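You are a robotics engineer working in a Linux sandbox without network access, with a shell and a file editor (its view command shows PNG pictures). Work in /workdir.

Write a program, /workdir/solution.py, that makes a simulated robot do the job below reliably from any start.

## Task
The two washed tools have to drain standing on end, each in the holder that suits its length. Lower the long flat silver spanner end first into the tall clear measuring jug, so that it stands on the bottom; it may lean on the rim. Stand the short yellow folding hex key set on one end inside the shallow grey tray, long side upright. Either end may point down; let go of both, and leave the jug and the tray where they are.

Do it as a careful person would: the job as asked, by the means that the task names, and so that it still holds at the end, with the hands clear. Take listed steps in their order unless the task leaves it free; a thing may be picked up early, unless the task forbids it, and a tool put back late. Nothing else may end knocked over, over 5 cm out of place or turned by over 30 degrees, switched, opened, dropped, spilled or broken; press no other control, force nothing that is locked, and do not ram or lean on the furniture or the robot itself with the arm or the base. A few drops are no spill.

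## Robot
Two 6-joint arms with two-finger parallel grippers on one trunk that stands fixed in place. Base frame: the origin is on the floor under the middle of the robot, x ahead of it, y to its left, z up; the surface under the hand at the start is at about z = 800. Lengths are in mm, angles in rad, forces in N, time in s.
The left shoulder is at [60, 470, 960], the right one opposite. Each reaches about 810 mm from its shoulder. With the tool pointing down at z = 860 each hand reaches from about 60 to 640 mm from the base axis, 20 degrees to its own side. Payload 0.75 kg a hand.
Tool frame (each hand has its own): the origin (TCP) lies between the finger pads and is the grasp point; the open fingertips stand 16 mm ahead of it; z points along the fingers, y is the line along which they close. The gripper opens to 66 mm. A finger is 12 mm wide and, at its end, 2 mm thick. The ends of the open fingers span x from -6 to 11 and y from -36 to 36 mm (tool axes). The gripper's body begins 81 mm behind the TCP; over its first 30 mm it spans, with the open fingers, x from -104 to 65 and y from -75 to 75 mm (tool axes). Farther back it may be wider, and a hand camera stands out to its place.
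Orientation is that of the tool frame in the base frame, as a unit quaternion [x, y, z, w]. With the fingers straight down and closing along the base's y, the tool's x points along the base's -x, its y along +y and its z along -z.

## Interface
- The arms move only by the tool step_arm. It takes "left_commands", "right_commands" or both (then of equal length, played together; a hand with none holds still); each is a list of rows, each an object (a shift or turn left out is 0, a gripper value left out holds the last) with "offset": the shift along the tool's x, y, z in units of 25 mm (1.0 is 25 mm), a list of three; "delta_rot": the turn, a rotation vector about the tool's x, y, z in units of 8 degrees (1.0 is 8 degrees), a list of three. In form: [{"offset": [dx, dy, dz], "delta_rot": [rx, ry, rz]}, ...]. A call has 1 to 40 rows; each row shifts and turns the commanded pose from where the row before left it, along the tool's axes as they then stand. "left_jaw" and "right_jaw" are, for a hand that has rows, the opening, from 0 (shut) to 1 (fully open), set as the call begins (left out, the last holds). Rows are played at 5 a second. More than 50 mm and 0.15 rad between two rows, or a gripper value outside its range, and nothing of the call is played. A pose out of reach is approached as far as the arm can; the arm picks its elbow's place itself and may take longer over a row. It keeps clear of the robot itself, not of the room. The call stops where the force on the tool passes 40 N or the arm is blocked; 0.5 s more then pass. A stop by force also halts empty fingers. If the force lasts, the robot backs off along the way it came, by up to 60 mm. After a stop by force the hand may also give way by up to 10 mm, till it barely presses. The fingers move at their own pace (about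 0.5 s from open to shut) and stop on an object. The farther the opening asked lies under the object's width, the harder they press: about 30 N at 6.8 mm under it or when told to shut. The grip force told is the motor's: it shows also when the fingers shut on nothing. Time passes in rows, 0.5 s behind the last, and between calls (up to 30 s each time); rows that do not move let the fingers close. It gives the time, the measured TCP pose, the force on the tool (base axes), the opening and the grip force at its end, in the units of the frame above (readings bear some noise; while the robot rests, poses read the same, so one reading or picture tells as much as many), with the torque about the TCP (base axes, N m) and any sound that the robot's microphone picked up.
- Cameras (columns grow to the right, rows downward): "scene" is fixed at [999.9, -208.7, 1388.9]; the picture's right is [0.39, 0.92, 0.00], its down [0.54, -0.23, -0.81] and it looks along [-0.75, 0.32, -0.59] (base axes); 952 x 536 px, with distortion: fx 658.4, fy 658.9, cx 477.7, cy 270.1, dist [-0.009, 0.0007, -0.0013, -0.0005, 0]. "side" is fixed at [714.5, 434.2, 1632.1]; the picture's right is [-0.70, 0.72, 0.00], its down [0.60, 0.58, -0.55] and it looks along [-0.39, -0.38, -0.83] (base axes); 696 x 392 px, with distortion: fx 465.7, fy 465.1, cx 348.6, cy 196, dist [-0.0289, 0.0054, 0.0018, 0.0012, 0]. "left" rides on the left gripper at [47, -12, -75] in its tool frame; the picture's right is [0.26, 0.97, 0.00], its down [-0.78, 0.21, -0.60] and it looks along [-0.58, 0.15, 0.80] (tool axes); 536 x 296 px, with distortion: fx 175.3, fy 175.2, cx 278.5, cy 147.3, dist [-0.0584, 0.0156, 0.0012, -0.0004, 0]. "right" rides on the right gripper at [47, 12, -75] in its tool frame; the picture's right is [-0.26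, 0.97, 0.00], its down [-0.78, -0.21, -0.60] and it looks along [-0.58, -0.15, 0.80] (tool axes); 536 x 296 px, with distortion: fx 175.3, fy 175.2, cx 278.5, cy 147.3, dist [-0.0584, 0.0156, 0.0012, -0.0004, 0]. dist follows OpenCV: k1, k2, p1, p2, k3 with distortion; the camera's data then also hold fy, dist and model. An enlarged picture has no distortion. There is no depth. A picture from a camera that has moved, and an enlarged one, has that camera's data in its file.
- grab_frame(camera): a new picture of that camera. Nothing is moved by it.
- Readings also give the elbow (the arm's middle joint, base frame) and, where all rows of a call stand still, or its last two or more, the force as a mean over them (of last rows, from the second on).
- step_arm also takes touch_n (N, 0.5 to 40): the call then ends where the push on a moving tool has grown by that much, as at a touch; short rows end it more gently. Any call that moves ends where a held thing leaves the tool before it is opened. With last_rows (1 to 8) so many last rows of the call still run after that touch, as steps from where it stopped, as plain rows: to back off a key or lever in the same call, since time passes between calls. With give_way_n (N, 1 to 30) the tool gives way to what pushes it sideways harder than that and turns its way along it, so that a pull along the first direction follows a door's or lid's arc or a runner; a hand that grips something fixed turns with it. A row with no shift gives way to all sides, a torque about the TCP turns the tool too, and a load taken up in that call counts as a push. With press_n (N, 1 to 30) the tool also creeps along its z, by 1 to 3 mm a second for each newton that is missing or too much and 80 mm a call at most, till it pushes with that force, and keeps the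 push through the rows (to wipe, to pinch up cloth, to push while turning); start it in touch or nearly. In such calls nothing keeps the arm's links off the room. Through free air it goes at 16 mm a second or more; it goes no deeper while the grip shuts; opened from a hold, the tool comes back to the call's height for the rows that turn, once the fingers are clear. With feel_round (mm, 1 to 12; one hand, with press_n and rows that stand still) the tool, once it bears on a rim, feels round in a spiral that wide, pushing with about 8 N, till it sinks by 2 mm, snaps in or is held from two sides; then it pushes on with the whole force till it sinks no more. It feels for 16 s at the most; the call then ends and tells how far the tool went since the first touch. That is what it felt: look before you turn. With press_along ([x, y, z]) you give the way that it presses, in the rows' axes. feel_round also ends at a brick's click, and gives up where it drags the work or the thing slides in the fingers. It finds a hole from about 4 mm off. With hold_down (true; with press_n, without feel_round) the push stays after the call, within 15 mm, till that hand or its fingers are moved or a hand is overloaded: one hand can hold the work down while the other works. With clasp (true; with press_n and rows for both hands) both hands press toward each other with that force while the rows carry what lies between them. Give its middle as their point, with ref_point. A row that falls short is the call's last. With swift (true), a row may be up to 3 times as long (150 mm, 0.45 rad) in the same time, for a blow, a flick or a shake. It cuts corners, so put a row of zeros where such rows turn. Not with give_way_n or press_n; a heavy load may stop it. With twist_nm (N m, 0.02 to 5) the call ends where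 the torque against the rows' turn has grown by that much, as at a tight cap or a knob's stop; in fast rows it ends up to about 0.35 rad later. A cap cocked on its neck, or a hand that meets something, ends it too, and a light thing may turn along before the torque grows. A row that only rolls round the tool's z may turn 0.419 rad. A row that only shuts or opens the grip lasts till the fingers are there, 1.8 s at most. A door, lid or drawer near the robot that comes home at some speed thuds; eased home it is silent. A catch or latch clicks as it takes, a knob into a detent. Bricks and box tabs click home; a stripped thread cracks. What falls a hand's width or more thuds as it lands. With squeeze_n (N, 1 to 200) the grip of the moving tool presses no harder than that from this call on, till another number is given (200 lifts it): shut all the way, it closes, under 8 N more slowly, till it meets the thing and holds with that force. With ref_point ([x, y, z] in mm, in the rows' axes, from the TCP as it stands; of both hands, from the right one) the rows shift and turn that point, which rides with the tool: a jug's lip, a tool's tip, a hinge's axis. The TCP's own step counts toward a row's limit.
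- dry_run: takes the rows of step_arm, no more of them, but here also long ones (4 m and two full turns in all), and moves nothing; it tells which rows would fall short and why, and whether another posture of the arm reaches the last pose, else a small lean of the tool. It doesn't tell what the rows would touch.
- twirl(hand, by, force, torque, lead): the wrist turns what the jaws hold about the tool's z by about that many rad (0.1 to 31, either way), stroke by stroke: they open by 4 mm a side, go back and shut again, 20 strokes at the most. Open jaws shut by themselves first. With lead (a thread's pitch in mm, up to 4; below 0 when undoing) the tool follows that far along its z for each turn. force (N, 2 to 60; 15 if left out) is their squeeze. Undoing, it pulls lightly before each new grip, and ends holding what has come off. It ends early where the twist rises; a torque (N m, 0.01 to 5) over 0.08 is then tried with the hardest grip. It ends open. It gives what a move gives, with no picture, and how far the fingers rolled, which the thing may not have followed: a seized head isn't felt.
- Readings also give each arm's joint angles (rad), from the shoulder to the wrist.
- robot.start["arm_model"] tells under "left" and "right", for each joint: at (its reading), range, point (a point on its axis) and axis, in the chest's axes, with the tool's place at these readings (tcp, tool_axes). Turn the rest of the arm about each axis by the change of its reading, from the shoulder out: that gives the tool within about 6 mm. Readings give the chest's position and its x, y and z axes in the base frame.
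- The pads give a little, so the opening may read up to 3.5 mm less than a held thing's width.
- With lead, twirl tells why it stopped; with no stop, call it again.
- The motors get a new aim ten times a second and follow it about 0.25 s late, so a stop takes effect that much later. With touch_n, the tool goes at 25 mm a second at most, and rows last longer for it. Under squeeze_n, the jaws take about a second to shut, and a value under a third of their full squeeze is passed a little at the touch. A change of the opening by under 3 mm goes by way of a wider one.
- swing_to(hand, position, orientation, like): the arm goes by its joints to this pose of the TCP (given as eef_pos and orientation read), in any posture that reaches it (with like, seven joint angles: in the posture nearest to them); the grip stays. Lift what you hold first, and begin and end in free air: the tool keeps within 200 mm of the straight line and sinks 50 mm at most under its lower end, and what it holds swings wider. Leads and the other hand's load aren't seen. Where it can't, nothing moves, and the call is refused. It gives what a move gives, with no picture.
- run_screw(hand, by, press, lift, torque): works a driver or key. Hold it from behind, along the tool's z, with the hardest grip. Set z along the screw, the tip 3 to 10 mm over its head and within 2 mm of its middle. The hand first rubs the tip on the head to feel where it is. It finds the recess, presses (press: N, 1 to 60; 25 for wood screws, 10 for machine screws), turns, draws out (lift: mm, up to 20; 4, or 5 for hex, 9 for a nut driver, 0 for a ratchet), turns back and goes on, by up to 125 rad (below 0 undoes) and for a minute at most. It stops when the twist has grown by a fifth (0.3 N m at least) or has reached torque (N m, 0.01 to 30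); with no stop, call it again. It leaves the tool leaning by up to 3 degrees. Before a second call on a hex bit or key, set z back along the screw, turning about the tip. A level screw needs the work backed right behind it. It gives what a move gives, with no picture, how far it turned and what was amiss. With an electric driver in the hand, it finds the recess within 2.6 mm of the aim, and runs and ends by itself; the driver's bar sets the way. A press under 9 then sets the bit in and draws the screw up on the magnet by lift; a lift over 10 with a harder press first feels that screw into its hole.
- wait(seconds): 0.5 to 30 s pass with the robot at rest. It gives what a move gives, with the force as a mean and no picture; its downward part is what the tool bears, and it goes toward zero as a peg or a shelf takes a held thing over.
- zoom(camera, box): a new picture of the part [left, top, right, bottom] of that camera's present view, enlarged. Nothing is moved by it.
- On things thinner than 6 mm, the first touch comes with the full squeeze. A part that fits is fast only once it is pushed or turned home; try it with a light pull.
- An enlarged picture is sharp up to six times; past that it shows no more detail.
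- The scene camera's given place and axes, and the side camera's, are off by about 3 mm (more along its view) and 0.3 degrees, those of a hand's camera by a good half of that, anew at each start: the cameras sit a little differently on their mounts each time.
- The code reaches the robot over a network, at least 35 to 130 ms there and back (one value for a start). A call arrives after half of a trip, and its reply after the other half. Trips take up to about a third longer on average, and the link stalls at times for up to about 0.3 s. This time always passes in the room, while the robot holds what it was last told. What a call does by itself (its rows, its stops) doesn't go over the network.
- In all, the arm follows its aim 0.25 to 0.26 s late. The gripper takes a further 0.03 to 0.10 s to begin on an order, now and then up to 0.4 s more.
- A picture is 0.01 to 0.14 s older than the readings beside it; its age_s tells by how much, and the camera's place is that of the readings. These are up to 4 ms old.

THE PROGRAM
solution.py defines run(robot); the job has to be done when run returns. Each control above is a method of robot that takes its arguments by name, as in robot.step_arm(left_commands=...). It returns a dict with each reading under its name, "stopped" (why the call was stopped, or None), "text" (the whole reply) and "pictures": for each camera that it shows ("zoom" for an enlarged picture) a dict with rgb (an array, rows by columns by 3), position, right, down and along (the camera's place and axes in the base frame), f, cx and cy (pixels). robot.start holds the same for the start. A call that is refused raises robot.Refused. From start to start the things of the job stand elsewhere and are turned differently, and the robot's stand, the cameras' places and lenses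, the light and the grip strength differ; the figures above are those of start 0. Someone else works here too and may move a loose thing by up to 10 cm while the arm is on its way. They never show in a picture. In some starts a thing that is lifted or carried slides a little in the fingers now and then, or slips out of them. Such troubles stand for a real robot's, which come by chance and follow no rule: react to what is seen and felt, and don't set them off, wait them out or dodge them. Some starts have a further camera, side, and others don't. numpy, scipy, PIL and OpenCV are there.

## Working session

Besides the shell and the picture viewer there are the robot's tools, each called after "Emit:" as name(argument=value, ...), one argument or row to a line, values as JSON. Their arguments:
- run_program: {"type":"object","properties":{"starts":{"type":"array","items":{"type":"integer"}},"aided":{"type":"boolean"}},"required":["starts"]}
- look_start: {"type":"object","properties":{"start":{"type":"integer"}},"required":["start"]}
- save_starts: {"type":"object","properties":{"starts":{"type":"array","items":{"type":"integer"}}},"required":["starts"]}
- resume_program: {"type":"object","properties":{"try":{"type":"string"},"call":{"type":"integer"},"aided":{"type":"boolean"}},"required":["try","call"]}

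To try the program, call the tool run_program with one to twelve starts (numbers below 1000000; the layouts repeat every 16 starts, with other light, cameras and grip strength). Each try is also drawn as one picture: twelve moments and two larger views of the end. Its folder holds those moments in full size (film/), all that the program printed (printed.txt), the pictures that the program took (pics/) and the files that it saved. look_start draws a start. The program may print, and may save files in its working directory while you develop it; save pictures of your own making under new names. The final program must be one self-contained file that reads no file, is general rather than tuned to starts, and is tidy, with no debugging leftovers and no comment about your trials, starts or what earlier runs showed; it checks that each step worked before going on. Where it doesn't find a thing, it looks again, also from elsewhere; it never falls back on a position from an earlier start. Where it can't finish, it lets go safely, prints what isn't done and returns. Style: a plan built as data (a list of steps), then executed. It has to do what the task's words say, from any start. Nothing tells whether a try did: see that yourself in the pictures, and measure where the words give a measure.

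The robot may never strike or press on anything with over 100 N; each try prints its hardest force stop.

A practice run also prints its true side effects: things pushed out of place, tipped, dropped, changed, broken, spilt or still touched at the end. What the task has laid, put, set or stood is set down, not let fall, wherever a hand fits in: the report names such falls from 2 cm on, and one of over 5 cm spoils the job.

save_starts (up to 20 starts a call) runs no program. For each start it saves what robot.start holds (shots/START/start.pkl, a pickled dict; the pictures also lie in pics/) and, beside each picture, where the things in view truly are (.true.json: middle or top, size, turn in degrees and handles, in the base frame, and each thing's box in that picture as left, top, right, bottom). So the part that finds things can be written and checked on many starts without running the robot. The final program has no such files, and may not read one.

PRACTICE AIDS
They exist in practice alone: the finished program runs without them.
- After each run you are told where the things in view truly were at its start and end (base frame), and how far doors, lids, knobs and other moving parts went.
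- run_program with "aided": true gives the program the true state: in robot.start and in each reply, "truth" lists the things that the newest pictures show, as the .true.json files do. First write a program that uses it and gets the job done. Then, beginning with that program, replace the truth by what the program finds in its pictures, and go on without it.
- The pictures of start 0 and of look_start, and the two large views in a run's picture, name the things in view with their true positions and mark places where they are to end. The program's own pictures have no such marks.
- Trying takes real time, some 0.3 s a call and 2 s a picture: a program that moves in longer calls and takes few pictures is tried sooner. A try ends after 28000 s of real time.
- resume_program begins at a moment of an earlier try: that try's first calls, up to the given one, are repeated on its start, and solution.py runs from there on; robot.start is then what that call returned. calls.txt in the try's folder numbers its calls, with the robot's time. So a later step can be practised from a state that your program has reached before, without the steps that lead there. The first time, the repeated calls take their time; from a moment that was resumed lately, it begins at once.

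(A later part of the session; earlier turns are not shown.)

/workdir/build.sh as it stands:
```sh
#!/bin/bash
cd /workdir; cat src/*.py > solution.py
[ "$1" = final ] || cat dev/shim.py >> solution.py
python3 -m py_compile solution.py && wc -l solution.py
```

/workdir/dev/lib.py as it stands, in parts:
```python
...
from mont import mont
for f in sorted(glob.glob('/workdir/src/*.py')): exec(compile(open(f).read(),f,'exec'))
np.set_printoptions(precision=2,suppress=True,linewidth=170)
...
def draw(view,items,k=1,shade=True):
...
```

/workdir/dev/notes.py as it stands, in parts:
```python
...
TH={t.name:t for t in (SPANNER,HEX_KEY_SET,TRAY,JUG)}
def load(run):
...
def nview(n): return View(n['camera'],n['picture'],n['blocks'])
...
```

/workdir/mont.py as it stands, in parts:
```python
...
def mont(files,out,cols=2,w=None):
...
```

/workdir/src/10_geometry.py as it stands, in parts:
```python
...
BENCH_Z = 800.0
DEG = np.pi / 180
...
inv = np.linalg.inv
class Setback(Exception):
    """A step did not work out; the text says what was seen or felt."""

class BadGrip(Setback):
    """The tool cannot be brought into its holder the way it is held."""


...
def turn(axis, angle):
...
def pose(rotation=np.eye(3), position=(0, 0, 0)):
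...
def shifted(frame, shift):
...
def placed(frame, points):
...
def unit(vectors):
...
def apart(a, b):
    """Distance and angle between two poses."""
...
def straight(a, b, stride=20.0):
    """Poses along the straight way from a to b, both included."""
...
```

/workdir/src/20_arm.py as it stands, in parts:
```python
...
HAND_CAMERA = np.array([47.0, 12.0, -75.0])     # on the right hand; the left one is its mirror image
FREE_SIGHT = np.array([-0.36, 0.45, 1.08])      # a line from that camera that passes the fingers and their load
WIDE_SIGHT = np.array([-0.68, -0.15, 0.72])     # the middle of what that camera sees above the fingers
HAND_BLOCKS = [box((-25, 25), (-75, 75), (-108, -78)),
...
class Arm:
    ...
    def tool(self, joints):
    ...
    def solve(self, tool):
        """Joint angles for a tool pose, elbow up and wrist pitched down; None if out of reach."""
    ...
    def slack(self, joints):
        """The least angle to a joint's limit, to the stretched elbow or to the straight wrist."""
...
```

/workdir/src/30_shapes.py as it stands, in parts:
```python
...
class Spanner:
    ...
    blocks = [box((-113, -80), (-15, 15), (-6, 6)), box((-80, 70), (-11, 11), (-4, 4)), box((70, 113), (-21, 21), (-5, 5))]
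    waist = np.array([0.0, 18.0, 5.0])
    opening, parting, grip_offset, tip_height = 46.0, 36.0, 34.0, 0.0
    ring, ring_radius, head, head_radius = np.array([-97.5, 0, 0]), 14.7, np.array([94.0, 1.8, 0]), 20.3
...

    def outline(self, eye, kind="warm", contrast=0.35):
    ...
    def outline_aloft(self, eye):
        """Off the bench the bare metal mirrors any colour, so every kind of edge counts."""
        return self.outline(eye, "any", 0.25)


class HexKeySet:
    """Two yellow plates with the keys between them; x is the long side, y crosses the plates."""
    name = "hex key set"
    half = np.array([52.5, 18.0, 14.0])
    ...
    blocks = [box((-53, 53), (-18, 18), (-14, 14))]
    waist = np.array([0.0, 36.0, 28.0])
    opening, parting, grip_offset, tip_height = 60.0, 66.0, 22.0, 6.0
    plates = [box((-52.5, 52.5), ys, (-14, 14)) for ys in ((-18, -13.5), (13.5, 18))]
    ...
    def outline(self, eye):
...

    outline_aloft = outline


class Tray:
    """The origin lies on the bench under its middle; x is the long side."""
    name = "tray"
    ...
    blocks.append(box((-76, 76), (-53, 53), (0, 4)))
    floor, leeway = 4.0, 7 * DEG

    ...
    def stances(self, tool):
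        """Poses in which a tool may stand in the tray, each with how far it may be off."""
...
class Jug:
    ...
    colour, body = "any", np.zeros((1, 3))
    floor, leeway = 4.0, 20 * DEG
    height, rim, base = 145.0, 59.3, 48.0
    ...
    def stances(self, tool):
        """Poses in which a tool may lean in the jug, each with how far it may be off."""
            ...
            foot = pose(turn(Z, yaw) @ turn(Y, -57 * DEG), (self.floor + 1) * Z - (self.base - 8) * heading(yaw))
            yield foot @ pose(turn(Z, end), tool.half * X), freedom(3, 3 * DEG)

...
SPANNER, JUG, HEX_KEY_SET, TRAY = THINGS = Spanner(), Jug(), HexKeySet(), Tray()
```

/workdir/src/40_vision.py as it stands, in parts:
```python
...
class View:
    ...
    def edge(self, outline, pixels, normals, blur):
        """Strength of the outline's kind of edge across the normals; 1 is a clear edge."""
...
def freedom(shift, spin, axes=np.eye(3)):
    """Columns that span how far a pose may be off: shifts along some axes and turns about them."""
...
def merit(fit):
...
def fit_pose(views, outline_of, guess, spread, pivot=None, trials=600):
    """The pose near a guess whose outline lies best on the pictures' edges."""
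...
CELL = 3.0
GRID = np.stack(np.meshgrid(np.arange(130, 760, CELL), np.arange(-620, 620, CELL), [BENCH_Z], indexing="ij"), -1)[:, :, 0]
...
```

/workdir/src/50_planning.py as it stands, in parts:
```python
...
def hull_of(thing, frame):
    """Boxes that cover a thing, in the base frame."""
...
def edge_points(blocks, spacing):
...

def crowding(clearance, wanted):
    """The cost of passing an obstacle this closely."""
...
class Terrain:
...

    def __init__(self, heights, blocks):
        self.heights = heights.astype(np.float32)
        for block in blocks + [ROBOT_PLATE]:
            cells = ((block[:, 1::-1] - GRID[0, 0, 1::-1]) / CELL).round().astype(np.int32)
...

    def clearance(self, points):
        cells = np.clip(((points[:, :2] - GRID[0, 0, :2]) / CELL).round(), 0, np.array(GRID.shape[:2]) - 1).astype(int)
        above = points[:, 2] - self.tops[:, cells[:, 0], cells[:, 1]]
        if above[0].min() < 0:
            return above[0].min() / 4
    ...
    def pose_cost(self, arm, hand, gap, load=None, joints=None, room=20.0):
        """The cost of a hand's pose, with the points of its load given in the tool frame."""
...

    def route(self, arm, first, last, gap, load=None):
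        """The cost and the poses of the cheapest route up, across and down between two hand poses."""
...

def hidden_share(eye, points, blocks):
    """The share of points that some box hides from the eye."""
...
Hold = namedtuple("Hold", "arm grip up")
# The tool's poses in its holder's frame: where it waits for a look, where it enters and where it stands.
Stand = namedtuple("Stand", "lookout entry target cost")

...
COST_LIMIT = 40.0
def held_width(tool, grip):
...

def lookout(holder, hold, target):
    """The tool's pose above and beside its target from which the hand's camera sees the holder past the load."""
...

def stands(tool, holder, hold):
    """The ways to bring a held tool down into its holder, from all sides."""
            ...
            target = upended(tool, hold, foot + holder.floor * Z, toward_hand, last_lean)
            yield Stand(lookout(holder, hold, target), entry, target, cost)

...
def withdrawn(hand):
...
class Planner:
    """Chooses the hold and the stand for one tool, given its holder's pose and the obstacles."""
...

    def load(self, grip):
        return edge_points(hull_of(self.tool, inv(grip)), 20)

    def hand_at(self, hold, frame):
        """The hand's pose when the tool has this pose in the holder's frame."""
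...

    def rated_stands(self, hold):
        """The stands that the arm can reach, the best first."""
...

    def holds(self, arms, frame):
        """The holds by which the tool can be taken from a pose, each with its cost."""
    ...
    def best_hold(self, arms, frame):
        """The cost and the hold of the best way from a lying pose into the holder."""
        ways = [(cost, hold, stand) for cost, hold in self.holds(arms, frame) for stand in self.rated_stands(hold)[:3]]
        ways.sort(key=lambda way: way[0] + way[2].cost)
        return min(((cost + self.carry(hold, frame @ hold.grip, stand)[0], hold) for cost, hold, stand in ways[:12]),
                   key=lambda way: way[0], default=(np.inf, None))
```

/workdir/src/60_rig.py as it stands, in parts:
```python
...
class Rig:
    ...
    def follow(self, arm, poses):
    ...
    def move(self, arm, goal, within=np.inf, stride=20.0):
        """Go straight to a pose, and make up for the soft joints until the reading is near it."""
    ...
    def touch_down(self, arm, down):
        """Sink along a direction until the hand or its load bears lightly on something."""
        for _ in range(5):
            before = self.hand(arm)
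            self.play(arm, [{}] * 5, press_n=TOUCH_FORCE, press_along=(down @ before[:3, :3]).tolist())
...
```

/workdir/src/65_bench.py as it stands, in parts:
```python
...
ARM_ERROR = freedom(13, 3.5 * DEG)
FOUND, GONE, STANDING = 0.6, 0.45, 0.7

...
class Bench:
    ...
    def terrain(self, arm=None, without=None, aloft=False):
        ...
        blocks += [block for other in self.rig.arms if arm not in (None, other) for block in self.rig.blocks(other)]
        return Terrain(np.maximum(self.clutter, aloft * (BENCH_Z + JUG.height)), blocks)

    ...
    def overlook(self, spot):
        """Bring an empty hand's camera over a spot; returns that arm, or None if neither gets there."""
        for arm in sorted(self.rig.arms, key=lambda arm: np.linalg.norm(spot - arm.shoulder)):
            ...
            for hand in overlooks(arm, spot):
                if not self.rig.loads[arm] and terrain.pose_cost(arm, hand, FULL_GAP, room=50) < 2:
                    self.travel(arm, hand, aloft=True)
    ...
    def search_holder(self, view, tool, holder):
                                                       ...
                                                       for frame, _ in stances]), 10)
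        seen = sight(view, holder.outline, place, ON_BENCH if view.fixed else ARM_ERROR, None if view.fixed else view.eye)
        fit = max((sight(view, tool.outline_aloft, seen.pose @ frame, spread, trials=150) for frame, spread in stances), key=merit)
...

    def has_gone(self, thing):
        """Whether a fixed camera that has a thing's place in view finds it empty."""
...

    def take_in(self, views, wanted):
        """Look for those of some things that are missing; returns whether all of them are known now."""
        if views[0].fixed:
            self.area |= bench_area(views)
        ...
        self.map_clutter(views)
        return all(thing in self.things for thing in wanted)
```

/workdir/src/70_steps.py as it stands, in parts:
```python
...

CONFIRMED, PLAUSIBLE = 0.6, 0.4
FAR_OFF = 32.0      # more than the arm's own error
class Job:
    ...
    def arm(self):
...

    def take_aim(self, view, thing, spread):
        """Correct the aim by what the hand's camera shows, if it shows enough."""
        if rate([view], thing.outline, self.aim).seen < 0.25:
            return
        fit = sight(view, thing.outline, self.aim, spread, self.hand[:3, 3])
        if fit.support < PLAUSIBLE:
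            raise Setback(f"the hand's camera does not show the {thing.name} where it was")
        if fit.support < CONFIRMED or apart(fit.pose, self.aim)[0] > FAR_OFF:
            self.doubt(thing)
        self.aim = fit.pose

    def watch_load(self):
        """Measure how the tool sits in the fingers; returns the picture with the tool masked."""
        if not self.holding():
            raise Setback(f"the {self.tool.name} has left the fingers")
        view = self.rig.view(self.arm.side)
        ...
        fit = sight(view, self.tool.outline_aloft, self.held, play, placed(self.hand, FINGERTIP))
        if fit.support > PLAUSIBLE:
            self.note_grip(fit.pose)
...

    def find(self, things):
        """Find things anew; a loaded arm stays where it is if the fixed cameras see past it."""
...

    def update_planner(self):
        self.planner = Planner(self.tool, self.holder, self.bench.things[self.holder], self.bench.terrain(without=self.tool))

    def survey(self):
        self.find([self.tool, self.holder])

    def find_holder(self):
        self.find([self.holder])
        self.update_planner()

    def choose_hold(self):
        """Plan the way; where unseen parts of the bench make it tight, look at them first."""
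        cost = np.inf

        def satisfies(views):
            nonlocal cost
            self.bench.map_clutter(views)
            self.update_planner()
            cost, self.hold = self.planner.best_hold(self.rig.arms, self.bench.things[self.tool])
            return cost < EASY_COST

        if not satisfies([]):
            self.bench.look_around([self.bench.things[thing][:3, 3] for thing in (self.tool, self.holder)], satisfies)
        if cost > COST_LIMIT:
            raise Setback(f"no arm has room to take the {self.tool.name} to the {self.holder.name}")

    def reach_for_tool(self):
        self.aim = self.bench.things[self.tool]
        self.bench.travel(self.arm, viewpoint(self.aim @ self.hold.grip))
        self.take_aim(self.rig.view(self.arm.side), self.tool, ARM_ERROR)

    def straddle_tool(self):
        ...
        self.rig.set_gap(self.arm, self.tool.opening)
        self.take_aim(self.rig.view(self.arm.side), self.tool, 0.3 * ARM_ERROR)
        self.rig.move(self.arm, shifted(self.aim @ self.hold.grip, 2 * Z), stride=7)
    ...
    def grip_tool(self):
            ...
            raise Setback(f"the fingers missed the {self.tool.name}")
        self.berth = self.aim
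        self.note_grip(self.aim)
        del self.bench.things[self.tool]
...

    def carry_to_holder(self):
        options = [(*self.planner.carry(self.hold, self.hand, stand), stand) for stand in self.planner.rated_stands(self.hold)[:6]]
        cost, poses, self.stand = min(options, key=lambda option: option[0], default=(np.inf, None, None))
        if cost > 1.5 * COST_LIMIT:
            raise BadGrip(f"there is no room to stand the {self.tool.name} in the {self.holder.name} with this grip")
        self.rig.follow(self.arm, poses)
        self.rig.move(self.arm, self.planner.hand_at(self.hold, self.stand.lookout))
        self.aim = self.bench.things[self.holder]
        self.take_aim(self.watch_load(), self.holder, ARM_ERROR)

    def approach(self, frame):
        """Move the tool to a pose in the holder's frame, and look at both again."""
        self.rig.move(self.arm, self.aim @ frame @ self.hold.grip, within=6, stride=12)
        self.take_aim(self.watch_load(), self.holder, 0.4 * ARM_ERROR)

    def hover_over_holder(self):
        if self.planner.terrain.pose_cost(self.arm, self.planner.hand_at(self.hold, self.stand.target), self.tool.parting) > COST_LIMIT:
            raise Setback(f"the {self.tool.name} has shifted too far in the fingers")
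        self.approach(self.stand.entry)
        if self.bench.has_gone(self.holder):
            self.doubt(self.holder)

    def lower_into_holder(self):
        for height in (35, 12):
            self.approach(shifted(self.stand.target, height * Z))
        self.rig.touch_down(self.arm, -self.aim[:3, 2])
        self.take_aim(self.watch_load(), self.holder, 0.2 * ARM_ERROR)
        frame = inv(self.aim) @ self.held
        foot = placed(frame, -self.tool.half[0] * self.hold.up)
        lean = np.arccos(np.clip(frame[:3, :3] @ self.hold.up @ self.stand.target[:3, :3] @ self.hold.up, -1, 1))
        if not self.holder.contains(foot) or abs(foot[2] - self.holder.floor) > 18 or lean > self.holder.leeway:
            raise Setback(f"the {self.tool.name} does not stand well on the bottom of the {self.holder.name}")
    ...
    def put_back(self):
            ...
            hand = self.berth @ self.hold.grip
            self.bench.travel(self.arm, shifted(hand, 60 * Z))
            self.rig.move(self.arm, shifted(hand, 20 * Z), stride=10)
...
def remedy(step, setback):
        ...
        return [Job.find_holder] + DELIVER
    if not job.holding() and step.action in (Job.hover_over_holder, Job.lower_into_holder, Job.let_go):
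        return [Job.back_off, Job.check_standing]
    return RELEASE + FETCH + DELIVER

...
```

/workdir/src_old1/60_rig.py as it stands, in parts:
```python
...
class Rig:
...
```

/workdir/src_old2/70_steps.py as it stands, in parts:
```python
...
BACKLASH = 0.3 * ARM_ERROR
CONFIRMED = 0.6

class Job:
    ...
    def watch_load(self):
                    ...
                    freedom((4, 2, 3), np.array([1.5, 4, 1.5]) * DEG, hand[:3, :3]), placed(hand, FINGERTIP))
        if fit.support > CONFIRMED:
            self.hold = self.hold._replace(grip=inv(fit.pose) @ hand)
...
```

```bash
cd /workdir; cat > /tmp/ed.py <<'EOF'
def sub(path,a,b):
    path='/workdir/src/'+path
    s=open(path).read(); assert s.count(a)==1,(path,s.count(a),a); open(path,'w').write(s.replace(a,b))
def between(path,a,b,new):
    path='/workdir/src/'+path
    s=open(path).read(); i=s.index(a); j=s.index(b,i); open(path,'w').write(s[:i]+new+s[j:])
EOF
python3 - <<'EOF'
import sys; sys.path.insert(0,'/tmp')
from ed import *
sub('20_arm.py','''FREE_SIGHT = np.array([-0.36, 0.45, 1.08])      # a line from that camera that passes the fingers and their load
''','')
sub('10_geometry.py','''class BadGrip(Setback):
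    """The tool cannot be brought into its holder the way it is held."""''','''class Impasse(Setback):
    """The job cannot go on until the held tool is laid down again."""''')
P='50_planning.py'
between(P,'    def __init__(self, heights, blocks):','        for block in blocks +','''    def __init__(self, heights, blocks, area):
        self.inland = cv2.distanceTransform(area.astype(np.uint8), cv2.DIST_L2, 3) * CELL
        self.heights = heights.astype(np.float32)
''')
between(P,'    def clearance(self, points):','        if above[0]','''    def clearance(self, points):
        above = points[:, 2] - self.tops[(slice(None), *cells_under(points))]
''')
sub(P,'''def crowding(''','''def cells_under(points):
    cells = ((points[:, :2] - GRID[0, 0, :2]) / CELL).round()
    return tuple(np.clip(cells, 0, np.array(GRID.shape[:2]) - 1).astype(int).T)


def crowding(''')
between(P,'    def route(self','def hidden_share','''    def way_cost(self, arm, hands, joints, gap, load):
        """The cost of passing through some poses; a load is best kept well inside the bench's edges."""
        if min(map(arm.slack, joints)) < 0 or np.abs(np.diff(joints, axis=0)).max() > 0.35:
            return np.inf
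        cost = max(self.pose_cost(arm, hand, gap, load, angles, room=40) for hand, angles in zip(hands, joints))
        if load is not None:
            inland = self.inland[cells_under(np.array([placed(hand, load.mean(axis=0)) for hand in hands]))]
            cost += 15 * np.mean(np.maximum(0, 1 - inland / 90) ** 2)
        return cost + np.abs(np.diff(joints, axis=0)).sum() / 8

    def route(self, arm, first, last, gap, load=None):
        """The cost and the poses of the cheapest route up, across and down between two hand poses."""
        best = np.inf, None
        for rise, drop in sorted(itertools.product((0, 50, 100, 150, 200, 260), (0, 50, 120, 200)), key=sum):
            climb = (rise + drop) / 150
            ends = shifted(first, rise * Z), shifted(last, drop * Z)
            if climb >= best[0] or min(arm.slack(arm.solve(end)) for end in ends) < 0:
                continue
            sweep, line = arm.sweep(*map(arm.solve, ends)), straight(*ends, stride=30)
            for hands, joints in ((list(map(arm.tool, sweep)), sweep), (line, list(map(arm.solve, line)))):
                cost = climb + self.way_cost(arm, hands, joints, gap, load)
                if cost < best[0]:
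                    best = cost, straight(first, ends[0])[:-1] + hands + straight(ends[1], last)[1:]
        return best


''')
sub(P,'''where it waits for a look, where it enters and where it stands.
Stand = namedtuple("Stand", "lookout entry target cost")''','''where it hovers over the rim, and where it stands.
Stand = namedtuple("Stand", "entry target cost")''')
between(P,'def lookout(','def stands(','')
sub(P,'Stand(lookout(holder, hold, target), entry, target, cost)','Stand(entry, target, cost)')
between(P,'    def rated_stands','    def holds(','''    def stand_cost(self, hold, stand):
        entry, target = self.hand_at(hold, stand.entry), self.hand_at(hold, stand.target)
        cost = stand.cost
        for hand, gap in ((entry, held_width(self.tool, hold.grip)), (target, self.tool.parting),
                          (withdrawn(target), self.tool.parting)):
            cost += self.terrain.pose_cost(hold.arm, hand, gap) if cost < COST_LIMIT else 0
        return cost

    def rated_stands(self, hold):
        """The stands that the arm can reach, each with its cost, the best first."""
        rated = [(self.stand_cost(hold, stand), stand) for stand in stands(self.tool, self.holder, hold)]
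        return sorted((entry for entry in rated if entry[0] < COST_LIMIT), key=lambda entry: entry[0])

    def carry(self, hold, hand, stand):
        """The cost and the poses of the route of a held tool to a stand's entry."""
        return self.terrain.route(hold.arm, hand, self.hand_at(hold, stand.entry),
                                  held_width(self.tool, hold.grip), edge_points(hull_of(self.tool, inv(hold.grip)), 20))

    def best_stand(self, hold, hand):
        """The cost, the stand and the route of the best way of a held tool into the holder."""
        ways = []
        for cost, stand in self.rated_stands(hold)[:8]:
            way_cost, poses = self.carry(hold, hand, stand)
            ways.append((cost + way_cost, stand, poses))
        return min(ways, key=lambda way: way[0], default=(np.inf, None, None))

''')
between(P,'    def load(self, grip):','    def hand_at','')
between(P,'        ways = [(cost, hold, stand)','                   key=lambda way: way[0], default=(np.inf, None))','''        ways = [(cost + stand_cost, hold, stand) for cost, hold in self.holds(arms, frame)
                for stand_cost, stand in self.rated_stands(hold)[:3]]
        ways.sort(key=lambda way: way[0])
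        return min(((cost + self.carry(hold, frame @ hold.grip, stand)[0], hold) for cost, hold, stand in ways[:12]),
''')
B='65_bench.py'
sub(B,'aloft * (BENCH_Z + JUG.height)), blocks)','aloft * (BENCH_Z + JUG.height)), blocks, self.area)')
S='70_steps.py'
between(S,'    def take_aim','    def watch_load','''    def take_aim(self, view, thing, spread):
        """Correct the aim by what the hand's camera shows; returns whether it shows the thing well."""
        fit = sight(view, thing.outline, self.aim, spread, self.hand[:3, 3])
        confirmed = fit.support > CONFIRMED and fit.seen > 0.2
        if apart(fit.pose, self.aim)[0] > FAR_OFF if confirmed else fit.seen > thing.plain_share:
            self.doubt(thing)
        if confirmed:
            self.aim = fit.pose
        return confirmed

    def aim_at_tool(self, spread):
        if not self.take_aim(self.rig.view(self.arm.side), self.tool, spread):
            raise Setback(f"the hand's camera does not show the {self.tool.name}")

''')
sub(S,'CONFIRMED, PLAUSIBLE = 0.6, 0.4','CONFIRMED = 0.6')
sub(S,'fit.support > PLAUSIBLE','fit.support > CONFIRMED')
between(S,'    def find(self','    def choose_hold','''    def update_planner(self):
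        self.planner = Planner(self.tool, self.holder, self.bench.things[self.holder], self.bench.terrain(without=self.tool))

    def survey(self):
        needed = self.tool, self.holder
        for thing in needed:
            self.bench.things.pop(thing, None)

        def satisfies(views):
            self.bench.take_in(views, THINGS)
            return all(thing in self.bench.things for thing in needed)

        if not self.bench.look_around(SEARCH_SPOTS, satisfies):
            raise Setback(" and ".join(f"the {thing.name} was not found" for thing in needed if thing not in self.bench.things))

    def find_holder(self):
        """Lift the tool out of the holder's reach, and find the holder anew with the fixed cameras."""
        if self.stand is not None:
            self.rig.move(self.arm, self.aim @ self.stand.entry @ self.hold.grip, within=12, stride=12)
            self.stand = None
        del self.bench.things[self.holder]
        self.bench.take_in([self.rig.view(camera) for camera in self.rig.fixed], [self.holder])
        if self.holder not in self.bench.things:
            raise Impasse(f"the {self.holder.name} is not seen past the arm")
        self.update_planner()

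''')
sub(S,'''        self.take_aim(self.rig.view(self.arm.side), self.tool, ARM_ERROR)''','''        self.aim_at_tool(ARM_ERROR)''')
s=open('/workdir/src/'+S).read().replace('self.take_aim(self.rig.view(self.arm.side), self.tool, 0.3 * ARM_ERROR)','self.aim_at_tool(0.3 * ARM_ERROR)').replace('BadGrip','Impasse');open('/workdir/src/'+S,'w').write(s)
sub(S,'''        self.berth = self.aim
''','''        self.berth, self.stand = self.aim, None
''')
between(S,'    def carry_to_holder','        frame = inv(self.aim) @ self.held','''    def carry_to_holder(self):
        cost, stand, poses = self.planner.best_stand(self.hold, self.hand)
        if cost > COST_LIMIT:
            raise Impasse(f"there is no room to stand the {self.tool.name} in the {self.holder.name} with this grip")
        self.rig.follow(self.arm, poses)
        self.stand, self.aim = stand, self.bench.things[self.holder]
        view = self.watch_load()
        if self.planner.stand_cost(self.hold, stand) > COST_LIMIT:
            raise Setback(f"the {self.tool.name} has shifted too far in the fingers")
        self.take_aim(view, self.holder, self.holder.first_doubt * ARM_ERROR)

    def approach(self, frame):
        """Move the tool to a pose in the holder's frame, and look at both again."""
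        self.rig.move(self.arm, self.aim @ frame @ self.hold.grip, within=8, stride=12)
        self.take_aim(self.watch_load(), self.holder, 0.4 * ARM_ERROR)

    def hover_over_holder(self):
        self.approach(self.stand.entry)
        if self.bench.has_gone(self.holder):
            self.doubt(self.holder)

    def lower_into_holder(self):
        for height in (40, 16):
            self.approach(shifted(self.stand.target, height * Z))
        self.rig.touch_down(self.arm, -self.aim[:3, 2])
        self.take_aim(self.watch_load(), self.holder, 0.2 * ARM_ERROR)
''')
sub(S,'self.holder.first_doubt * ARM_ERROR','0.6 * ARM_ERROR')
sub(S,'abs(foot[2] - self.holder.floor) > 18','abs(foot[2] - self.holder.floor) > 24')
sub(S,'self.bench.travel(self.arm, shifted(hand, 60 * Z))','self.bench.travel(self.arm, shifted(hand, 60 * Z), aloft=True)')
between(B,'    def take_in','        if views[0].fixed','''    def take_in(self, views, wanted):
        """Look for those of some things that are missing, and for obstacles."""
''')
sub(B,'''        return all(thing in self.things for thing in wanted)
''','')
sub(B,"if not self.rig.loads[arm] and terrain.pose_cost","if terrain.pose_cost")
sub(B,"Bring an empty hand's camera","Bring a hand's camera")
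H='30_shapes.py'
sub(H,'''    waist = np.array([0.0, 18.0, 5.0])
''','''    waist, plain_share = np.array([0.0, 18.0, 5.0]), 0.2
''')
sub(H,'''    waist = np.array([0.0, 36.0, 28.0])
''','''    waist, plain_share = np.array([0.0, 36.0, 28.0]), 0.2
''')
sub(H,'floor, leeway = 4.0, 7 * DEG','floor, leeway, plain_share = 4.0, 7 * DEG, 0.2')
sub(H,'floor, leeway = 4.0, 20 * DEG','floor, leeway, plain_share = 4.0, 20 * DEG, 0.6')
sub('60_rig.py','for _ in range(5):\n            before','for _ in range(7):\n            before')
EOF
./build.sh; python3 dev/notes.py 13_6 | grep check_st; python3 dev/notes.py 13_7 | grep check_st; python3 dev/notes.py 13_5 | grep check_st
```

```text
1381 solution.py
29 c 71 spa:check_standing     scene jug 0.70 1.00 d[-0. -1.  0.] r[ 0.  0. -1.]
30 c 71 spa:check_standing     scene span 0.80 1.00 d[-1. -1.  0.] r[ 4. -7. -1.]
51 c119 hex:check_standing     scene tray 0.96 0.98 d[ 0. -0.  0.] r[0. 0. 0.]
52 c119 hex:check_standing     scene hex  0.82 1.00 d[24. -3. -0.] r[ 0.  0. 30.]
51 c110 spa:check_standing     scene jug 0.61 1.00 d[-1. -1.  0.] r[0. 0. 0.]
52 c110 spa:check_standing     scene span 0.68 1.00 d[ 3.  1. -3.] r[ 0.  1. -6.]
53 c111 spa:check_standing     side  jug 0.58 1.00 d[-2.  3.  0.] r[0. 0. 0.]
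54 c111 spa:check_standing     side  span 0.92 1.00 d[-4.  0.  1.] r[-0.  2. -3.]
78 c168 hex:check_standing     scene tray 0.98 0.98 d[ 0. -0.  0.] r[ 0.  0. -0.]
79 c168 hex:check_standing     scene hex  0.93 1.00 d[-9. 20.  0.] r[ -0.  -0. -17.]
213 c357 hex:check_standing     scene tray 0.96 0.98 d[-0. -0.  0.] r[ 0.  0. -0.]
214 c357 hex:check_standing     scene hex  0.78 1.00 d[-18.   8.   0.] r[  0.   0. -10.]
```

```bash
cd /workdir; cat > dev/t13.py <<'EOF'
from notes import *
# null test: tools fitted into empty holders
ims=[];seen=set()
for run in sys.argv[1:]:
    L=load(run);o=[]
    for i,n in enumerate(L['notes']):
        key=(run,n['thing'],n['tag'].endswith('check_standing'),n['camera'])
        if n['thing'] in('jug','tray') and n['tag'].split(':')[1] in('survey','check_standing') and n['support']>.55 and key not in seen:
            seen.add(key)
            H=TH[n['thing']];T=SPANNER if H is JUG else HEX_KEY_SET;v=nview(n)
            f=max((fit_pose([v],T.outline_aloft,n['fitted']@fr,sp,None,150) for fr,sp in H.stances(T)),key=merit)
            o.append(f"{n['tag'][4:9]}:{H.name}:{f.support:.2f}/{f.seen:.2f}")
            if H is JUG: im=draw(v,[(T.outline_aloft,f.pose,(255,0,255))],300/v.open.shape[0]);ims.append(np.pad(im,((0,0),(0,max(0,380-im.shape[1])),(0,0)))[:300,:380])
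    print(run,*o)
mont(ims,'/workdir/pics/a.png',5)
EOF
python3 dev/t13.py 12_1 12_4 12_13 13_5 13_6 13_7
```

```text
12_1 surve:jug:0.24/1.00 surve:tray:0.22/1.00
12_4 surve:jug:0.49/1.00 surve:tray:0.21/1.00
12_13 surve:jug:0.66/1.00 surve:tray:0.21/1.00
13_5 surve:jug:0.35/1.00 surve:tray:0.23/1.00 check:tray:0.78/1.00
13_6 surve:jug:0.58/1.00 surve:tray:0.53/1.00 check:jug:0.80/1.00 check:tray:0.82/1.00
13_7 surve:jug:0.49/1.00 surve:tray:0.49/1.00 check:jug:0.68/1.00 check:jug:0.92/1.00 check:tray:0.93/1.00
```

View /workdir/pics/a.png

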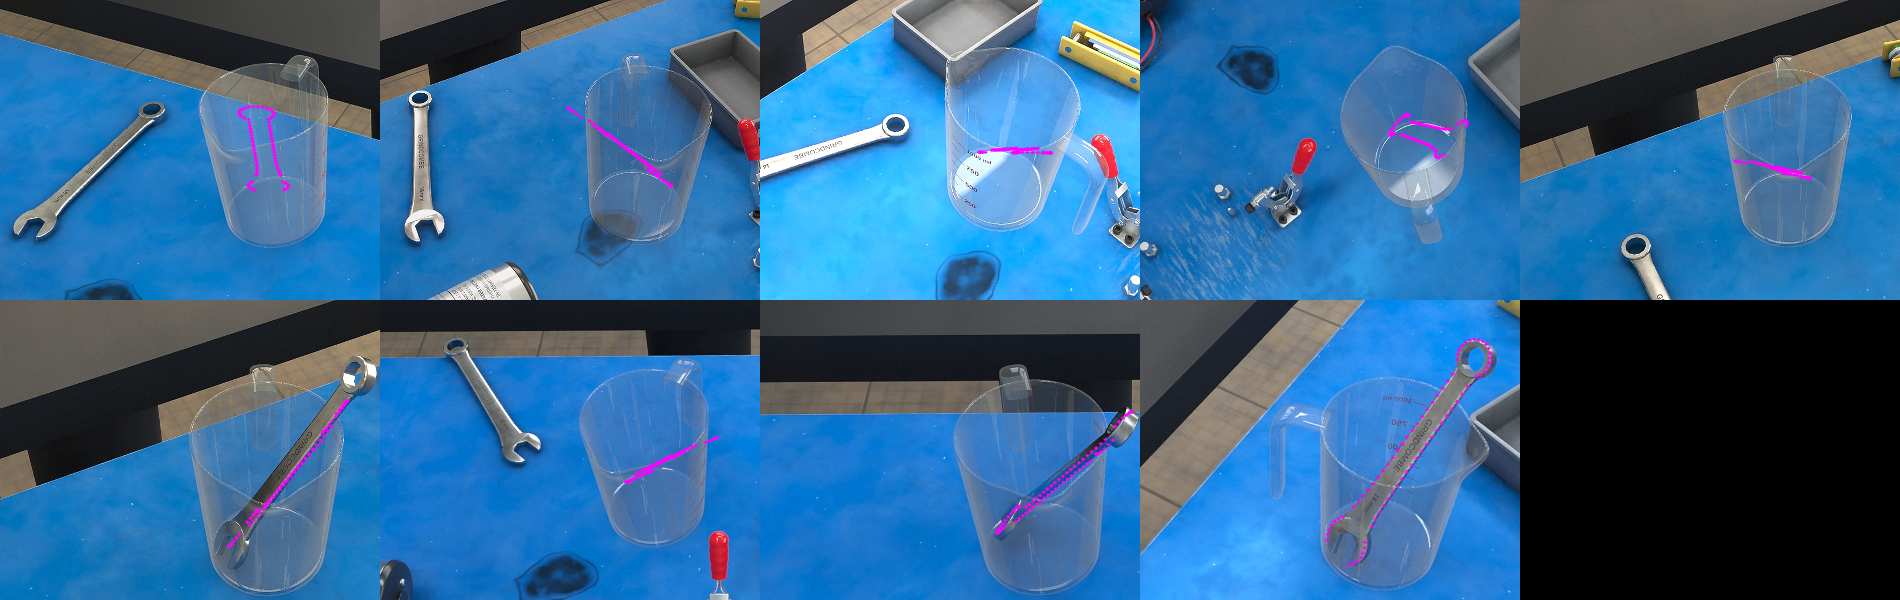

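```bash
cd /workdir; python3 - <<'EOF'
import sys; sys.path.insert(0,'/tmp')
from ed import *
H='30_shapes.py';B='65_bench.py';S='70_steps.py'
sub(H,'''        return self.outline(eye, "any", 0.25)
''','''        return self.outline(eye, "any", 0.25)

    def is_legible(self, eye):
        """Seen edge-on, its outline is a mere line that would suit any edge."""
        return abs(unit(eye)[2]) > 0.3
''')
sub(H,'''    outline_aloft = outline
''','''    outline_aloft = outline

    def is_legible(self, eye):
        return True
''')
sub(H,'yield foot @ pose(turn(Z, end), tool.half * X), freedom(3, 3 * DEG)','yield foot @ pose(turn(Z, end), tool.half * X), freedom(3, np.array([12, 3, 3]) * DEG, foot[:3, :3])')
between(B,'        seen = sight(view, holder.outline','    def has_gone','''        seen = sight(view, holder.outline, place, ON_BENCH if view.fixed else ARM_ERROR, None if view.fixed else view.eye).pose
        fits = [sight(view, tool.outline_aloft, seen @ frame, np.kron(np.eye(2), seen[:3, :3]) @ spread, trials=200)
                for frame, spread in stances]
        fits = [fit for fit in fits if merit(fit) > STANDING and tool.is_legible(placed(inv(fit.pose), view.eye))]
        return place @ inv(seen) @ max(fits, key=merit).pose if fits else None

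''')
sub(B,'0.6, 0.45, 0.7','0.6, 0.45, 0.65')
sub(S,'''    if not job.holding() and step.action in (Job.hover_over_holder, Job.lower_into_holder, Job.let_go):
        return [Job.back_off, Job.check_standing]
''','''    may_stand = step.action in (Job.survey, Job.hover_over_holder, Job.lower_into_holder, Job.let_go)
    if may_stand and not job.holding() and job.berth is not None and job.holder in job.bench.things:
        return [Job.back_off, Job.check_standing]
''')
s=open('dev/t13.py').read()
s=s.replace("f=max((fit_pose([v],T.outline_aloft,n['fitted']@fr,sp,None,150) for fr,sp in H.stances(T)),key=merit)","f=max((f for f in (fit_pose([v],T.outline_aloft,n['fitted']@fr,np.kron(np.eye(2),n['fitted'][:3,:3])@sp,None,200) for fr,sp in H.stances(T)) if T.is_legible(placed(inv(f.pose),v.eye))),key=merit)")
open('dev/t13.py','w').write(s)
EOF
./build.sh; python3 dev/t13.py 12_1 12_4 12_13 13_5 13_6 13_7
```

```text
1391 solution.py
12_1 surve:jug:0.25/1.00 surve:tray:0.22/1.00
12_4 surve:jug:0.21/1.00 surve:tray:0.21/1.00
12_13 surve:jug:0.29/1.00 surve:tray:0.21/1.00
13_5 surve:jug:0.30/1.00 surve:tray:0.23/1.00 check:tray:0.78/1.00
13_6 surve:jug:0.24/1.00 surve:tray:0.59/1.00 check:jug:0.88/1.00 check:tray:0.82/1.00
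13_7 surve:jug:0.21/1.00 surve:tray:0.49/1.00 check:jug:0.28/1.00 check:jug:0.95/1.00 check:tray:0.93/1.00
```

Emit:
run_program(
  starts=[5,7,8,15],
  aided=true,
)

```text
start 5: the program ran to its end; ended at 165 s after 106 calls; force stops 0; side effects: none; picture: runs/014_start5/film.png
truly, at the start (base frame, mm): spanner middle [338.0, -180.0, 805.0], turned 107.0 degrees; jug top [490.0, 160.0, 804.0], turned 61.0 degrees; hex key set middle [398.0, 349.0, 814.0], turned -95.0 degrees; clip tray top [331.0, 197.0, 804.0], turned 179.0 degrees; hose clips tray middle [331.0, 197.0, 822.0], turned 179.0 degrees; measuring jug middle [497.0, 173.0, 872.0], turned 61.0 degrees; loose bypass pump outlet elbow middle [553.0, 371.0, 851.0], turned to 0.0 degrees (shut 0.0, open -90.0); test front clamp lever middle [595.0, 100.0, 851.0], turned to 42.0 degrees (shut 0.0, open 42.0); test front clamp arm middle [637.0, 100.0, 845.0], turned to 80.0 degrees (shut 0.0, open 80.0); bypass pump middle [615.0, 455.0, 847.0], turned -90.0 degrees; loose bypass pump inlet elbow middle [677.0, 371.0, 851.0], turned to 0.0 degrees (shut 0.0, open -90.0)
truly, at the end (base frame, mm): spanner middle [508.0, 160.0, 900.0], turned -19.0 degrees; jug top [486.0, 161.0, 804.0], turned 61.0 degrees; hex key set middle [338.0, 199.0, 856.0], turned -174.0 degrees; clip tray top [331.0, 197.0, 804.0], turned 179.0 degrees; hose clips tray middle [331.0, 197.0, 822.0], turned 179.0 degrees
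truly, parts that move: loose bypass pump outlet elbow turns from 0 (shut) to -90 (open) degrees: 0 at the start, 0 to 0 on the way, 0 at the end; test front clamp lever turns from 0 (shut) to 42 (open) degrees: 42 at the start, 42 to 42 on the way, 42 at the end; test front clamp arm turns from 0 (shut) to 80 (open) degrees: 80 at the start, 80 to 80 on the way, 80 at the end; loose bypass pump inlet elbow turns from 0 (shut) to -90 (open) degrees: 0 at the start, 0 to 0 on the way, 0 at the end; loose switch pump outlet elbow turns from 0 (shut) to -90 (open) degrees: 0 at the start, 0 to 0 on the way, 0 at the end; loose switch pump inlet elbow turns from 0 (shut) to -90 (open) degrees: 0 at the start, 0 to 0 on the way, 0 at the end; test rear clamp arm turns from 0 (shut) to 80 (open) degrees: 80 at the start, 80 to 80 on the way, 80 at the end; test rear clamp lever turns from 0 (shut) to 42 (open) degrees: 42 at the start, 42 to 42 on the way, 42 at the end
call 46 hex key set, reach for tool: the hex key set seems to have been moved
call 79 hex key set, lower into holder: the tray seems to have been moved
Done: stand the spanner in the jug.
Done: stand the hex key set in the tray.

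start 7: the program ran to its end; ended at 318 s after 237 calls; force stops 0; side effects: none; picture: runs/014_start7/film.png
truly, at the start (base frame, mm): spanner middle [326.0, -226.0, 805.0], turned 35.0 degrees; jug top [478.0, -19.0, 804.0], turned 156.0 degrees; hex key set middle [433.0, 368.0, 814.0], turned 165.0 degrees; clip tray top [525.0, 170.0, 804.0], turned 71.0 degrees; measuring jug middle [465.0, -13.0, 872.0], turned 156.0 degrees; test front clamp lever middle [595.0, 50.0, 851.0], turned to 42.0 degrees (shut 0.0, open 42.0); hose clips tray middle [525.0, 170.0, 822.0], turned 71.0 degrees; test front clamp arm middle [637.0, 50.0, 845.0], turned to 80.0 degrees (shut 0.0, open 80.0); loose bypass pump outlet elbow middle [553.0, 321.0, 851.0], turned to 0.0 degrees (shut 0.0, open -90.0); pressure switch pump middle [614.0, -341.0, 847.0], turned -90.0 degrees; loose switch pump outlet elbow middle [553.0, -414.0, 851.0], turned to 0.0 degrees (shut 0.0, open -90.0); long brass hose barb middle [546.0, -443.0, 851.0], turned 90.0 degrees; red pump lead middle [689.0, -253.0, 806.0]; black pump lead middle [692.0, -247.0, 806.0]
truly, at the end (base frame, mm): spanner middle [474.0, 22.0, 912.0], turned -73.0 degrees; jug top [478.0, -19.0, 804.0], turned 156.0 degrees; hex key set middle [525.0, 164.0, 856.0], turned -76.0 degrees; clip tray top [525.0, 170.0, 804.0], turned 71.0 degrees
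truly, parts that move: test front clamp lever turns from 0 (shut) to 42 (open) degrees: 42 at the start, 42 to 42 on the way, 42 at the end; test front clamp arm turns from 0 (shut) to 80 (open) degrees: 80 at the start, 80 to 80 on the way, 80 at the end; loose bypass pump outlet elbow turns from 0 (shut) to -90 (open) degrees: 0 at the start, 0 to 0 on the way, 0 at the end; loose switch pump outlet elbow turns from 0 (shut) to -90 (open) degrees: 0 at the start, 0 to 0 on the way, 0 at the end; loose switch pump inlet elbow turns from 0 (shut) to -90 (open) degrees: 0 at the start, 0 to 0 on the way, 0 at the end; test rear clamp arm turns from 0 (shut) to 80 (open) degrees: 80 at the start, 80 to 80 on the way, 80 at the end; test rear clamp lever turns from 0 (shut) to 42 (open) degrees: 42 at the start, 42 to 42 on the way, 42 at the end; loose bypass pump inlet elbow turns from 0 (shut) to -90 (open) degrees: 0 at the start, 0 to 0 on the way, 0 at the end
call 10 spanner, reach for tool: the spanner seems to have been moved
call 59 spanner, check standing: the spanner is not seen standing in the jug
call 89 spanner, survey: the spanner was not found
call 104 spanner, check standing: the spanner is not seen standing in the jug
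call 134 spanner, survey: the spanner was not found
call 149 spanner, check standing: the spanner is not seen standing in the jug
call 179 spanner, survey: the spanner was not found
call 194 spanner, check standing: the spanner is not seen standing in the jug
NOT done: stand the spanner in the jug.
Done: stand the hex key set in the tray.

start 8: the program ran to its end; ended at 169 s after 97 calls; force stops 0; side effects: none; picture: runs/014_start8/film.png
truly, at the start (base frame, mm): spanner middle [403.0, -245.0, 805.0], turned 125.0 degrees; jug top [456.0, -7.0, 804.0], turned -11.0 degrees; hex key set middle [377.0, 261.0, 814.0], turned -164.0 degrees; clip tray top [380.0, 150.0, 804.0], turned -90.0 degrees; measuring jug middle [470.0, -10.0, 872.0], turned -11.0 degrees; hose clips tray middle [380.0, 150.0, 822.0], turned -90.0 degrees; test front clamp lever middle [545.0, 50.0, 851.0], turned to 42.0 degrees (shut 0.0, open 42.0); loose bypass pump outlet elbow middle [503.0, 321.0, 851.0], turned to 0.0 degrees (shut 0.0, open -90.0); test front clamp arm middle [587.0, 50.0, 845.0], turned to 80.0 degrees (shut 0.0, open 80.0); pressure switch pump middle [564.0, -341.0, 847.0], turned -90.0 degrees; bypass pump middle [565.0, 405.0, 847.0], turned -90.0 degrees; loose bypass pump inlet elbow middle [627.0, 321.0, 851.0], turned to 0.0 degrees (shut 0.0, open -90.0)
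truly, at the end (base frame, mm): spanner middle [466.0, 1.0, 899.0], turned -108.0 degrees; jug top [459.0, -18.0, 804.0], turned -19.0 degrees; hex key set middle [392.0, 140.0, 856.0], turned -18.0 degrees; clip tray top [381.0, 145.0, 804.0], turned -89.0 degrees; hose clips tray middle [381.0, 145.0, 822.0], turned -89.0 degrees
truly, parts that move: test front clamp lever turns from 0 (shut) to 42 (open) degrees: 42 at the start, 42 to 42 on the way, 42 at the end; loose bypass pump outlet elbow turns from 0 (shut) to -90 (open) degrees: 0 at the start, 0 to 0 on the way, 0 at the end; test front clamp arm turns from 0 (shut) to 80 (open) degrees: 80 at the start, 80 to 80 on the way, 80 at the end; loose bypass pump inlet elbow turns from 0 (shut) to -90 (open) degrees: 0 at the start, 0 to 0 on the way, 0 at the end; loose switch pump outlet elbow turns from 0 (shut) to -90 (open) degrees: 0 at the start, 0 to 0 on the way, 0 at the end; loose switch pump inlet elbow turns from 0 (shut) to -90 (open) degrees: 0 at the start, 0 to 0 on the way, 0 at the end; test rear clamp arm turns from 0 (shut) to 80 (open) degrees: 80 at the start, 80 to 80 on the way, 80 at the end; test rear clamp lever turns from 0 (shut) to 42 (open) degrees: 42 at the start, 42 to 42 on the way, 42 at the end
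call 13 spanner, straddle tool: the spanner seems to have been moved
Done: stand the spanner in the jug.
Done: stand the hex key set in the tray.

start 15: the program ran to its end; ended at 235 s after 146 calls; force stops 0; side effects: none; picture: runs/014_start15/film.png
truly, at the start (base frame, mm): spanner middle [300.0, -171.0, 805.0], turned 90.0 degrees; jug top [484.0, 7.0, 804.0], turned 169.0 degrees; hex key set middle [280.0, 283.0, 814.0], turned -107.0 degrees; clip tray top [441.0, 159.0, 804.0], turned 87.0 degrees; hose clips tray middle [441.0, 159.0, 822.0], turned 87.0 degrees; measuring jug middle [470.0, 10.0, 872.0], turned 169.0 degrees; loose bypass pump outlet elbow middle [553.0, 321.0, 851.0], turned to 0.0 degrees (shut 0.0, open -90.0); test front clamp lever middle [595.0, 50.0, 851.0], turned to 42.0 degrees (shut 0.0, open 42.0); bypass pump middle [615.0, 405.0, 847.0], turned -90.0 degrees; loose bypass pump inlet elbow middle [677.0, 321.0, 851.0], turned to 0.0 degrees (shut 0.0, open -90.0); test front clamp arm middle [637.0, 50.0, 845.0], turned to 80.0 degrees (shut 0.0, open 80.0); loose bypass pump connector middle [723.0, 358.0, 807.0], turned -86.0 degrees
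truly, at the end (base frame, mm): spanner middle [490.0, 26.0, 900.0], turned 74.0 degrees; jug top [484.0, 5.0, 804.0], turned 169.0 degrees; hex key set middle [280.0, 283.0, 814.0], turned -107.0 degrees; clip tray top [441.0, 159.0, 804.0], turned 87.0 degrees; red pump lead middle [377.0, 671.0, 806.0]; black pump lead middle [383.0, 675.0, 806.0]; loose bypass pump outlet elbow middle [553.0, 321.0, 851.0], turned to 0.0 degrees (shut 0.0, open -90.0); bay five pump connector middle [490.0, 649.0, 807.0], turned -13.0 degrees; bypass pump middle [615.0, 405.0, 847.0], turned -90.0 degrees; bay five front clamp lever middle [310.0, 811.0, 857.0], turned to -0.0 degrees (shut 0.0, open 42.0); hose clips tray middle [441.0, 159.0, 822.0], turned 87.0 degrees; bay five front clamp arm middle [338.0, 811.0, 824.0], turned to 0.0 degrees (shut 0.0, open 80.0); pressure switch pump middle [392.0, 842.0, 847.0], turned 90.0 degrees; bay five rear clamp lever middle [474.0, 811.0, 857.0], turned to -0.0 degrees (shut 0.0, open 42.0)
truly, parts that move: loose bypass pump outlet elbow turns from 0 (shut) to -90 (open) degrees: 0 at the start, 0 to 0 on the way, 0 at the end; test front clamp lever turns from 0 (shut) to 42 (open) degrees: 42 at the start, 42 to 42 on the way, 42 at the end; loose bypass pump inlet elbow turns from 0 (shut) to -90 (open) degrees: 0 at the start, 0 to 0 on the way, 0 at the end; test front clamp arm turns from 0 (shut) to 80 (open) degrees: 80 at the start, 80 to 80 on the way, 80 at the end; bay five front clamp arm turns from 0 (shut) to 80 (open) degrees: 0 at the start, 0 to 0 on the way, 0 at the end; bay five rear clamp lever turns from 0 (shut) to 42 (open) degrees: -0 at the start, -0 to -0 on the way, -0 at the end; loose switch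 pump outlet elbow turns from 0 (shut) to -90 (open) degrees: 0 at the start, 0 to 0 on the way, 0 at the end; test rear clamp arm turns from 0 (shut) to 80 (open) degrees: 80 at the start, 80 to 80 on the way, 80 at the end
call 54 hex key set, choose hold: no arm has room to take the hex key set to the tray
call 67 hex key set, choose hold: no arm has room to take the hex key set to the tray
call 80 hex key set, choose hold: no arm has room to take the hex key set to the tray
call 93 hex key set, choose hold: no arm has room to take the hex key set to the tray
call 106 hex key set, choose hold: no arm has room to take the hex key set to the tray
call 119 hex key set, choose hold: no arm has room to take the hex key set to the tray
call 132 hex key set, choose hold: no arm has room to take the hex key set to the tray
call 145 hex key set, choose hold: no arm has room to take the hex key set to the tray
Done: stand the spanner in the jug.
NOT done: stand the hex key set in the tray.
```

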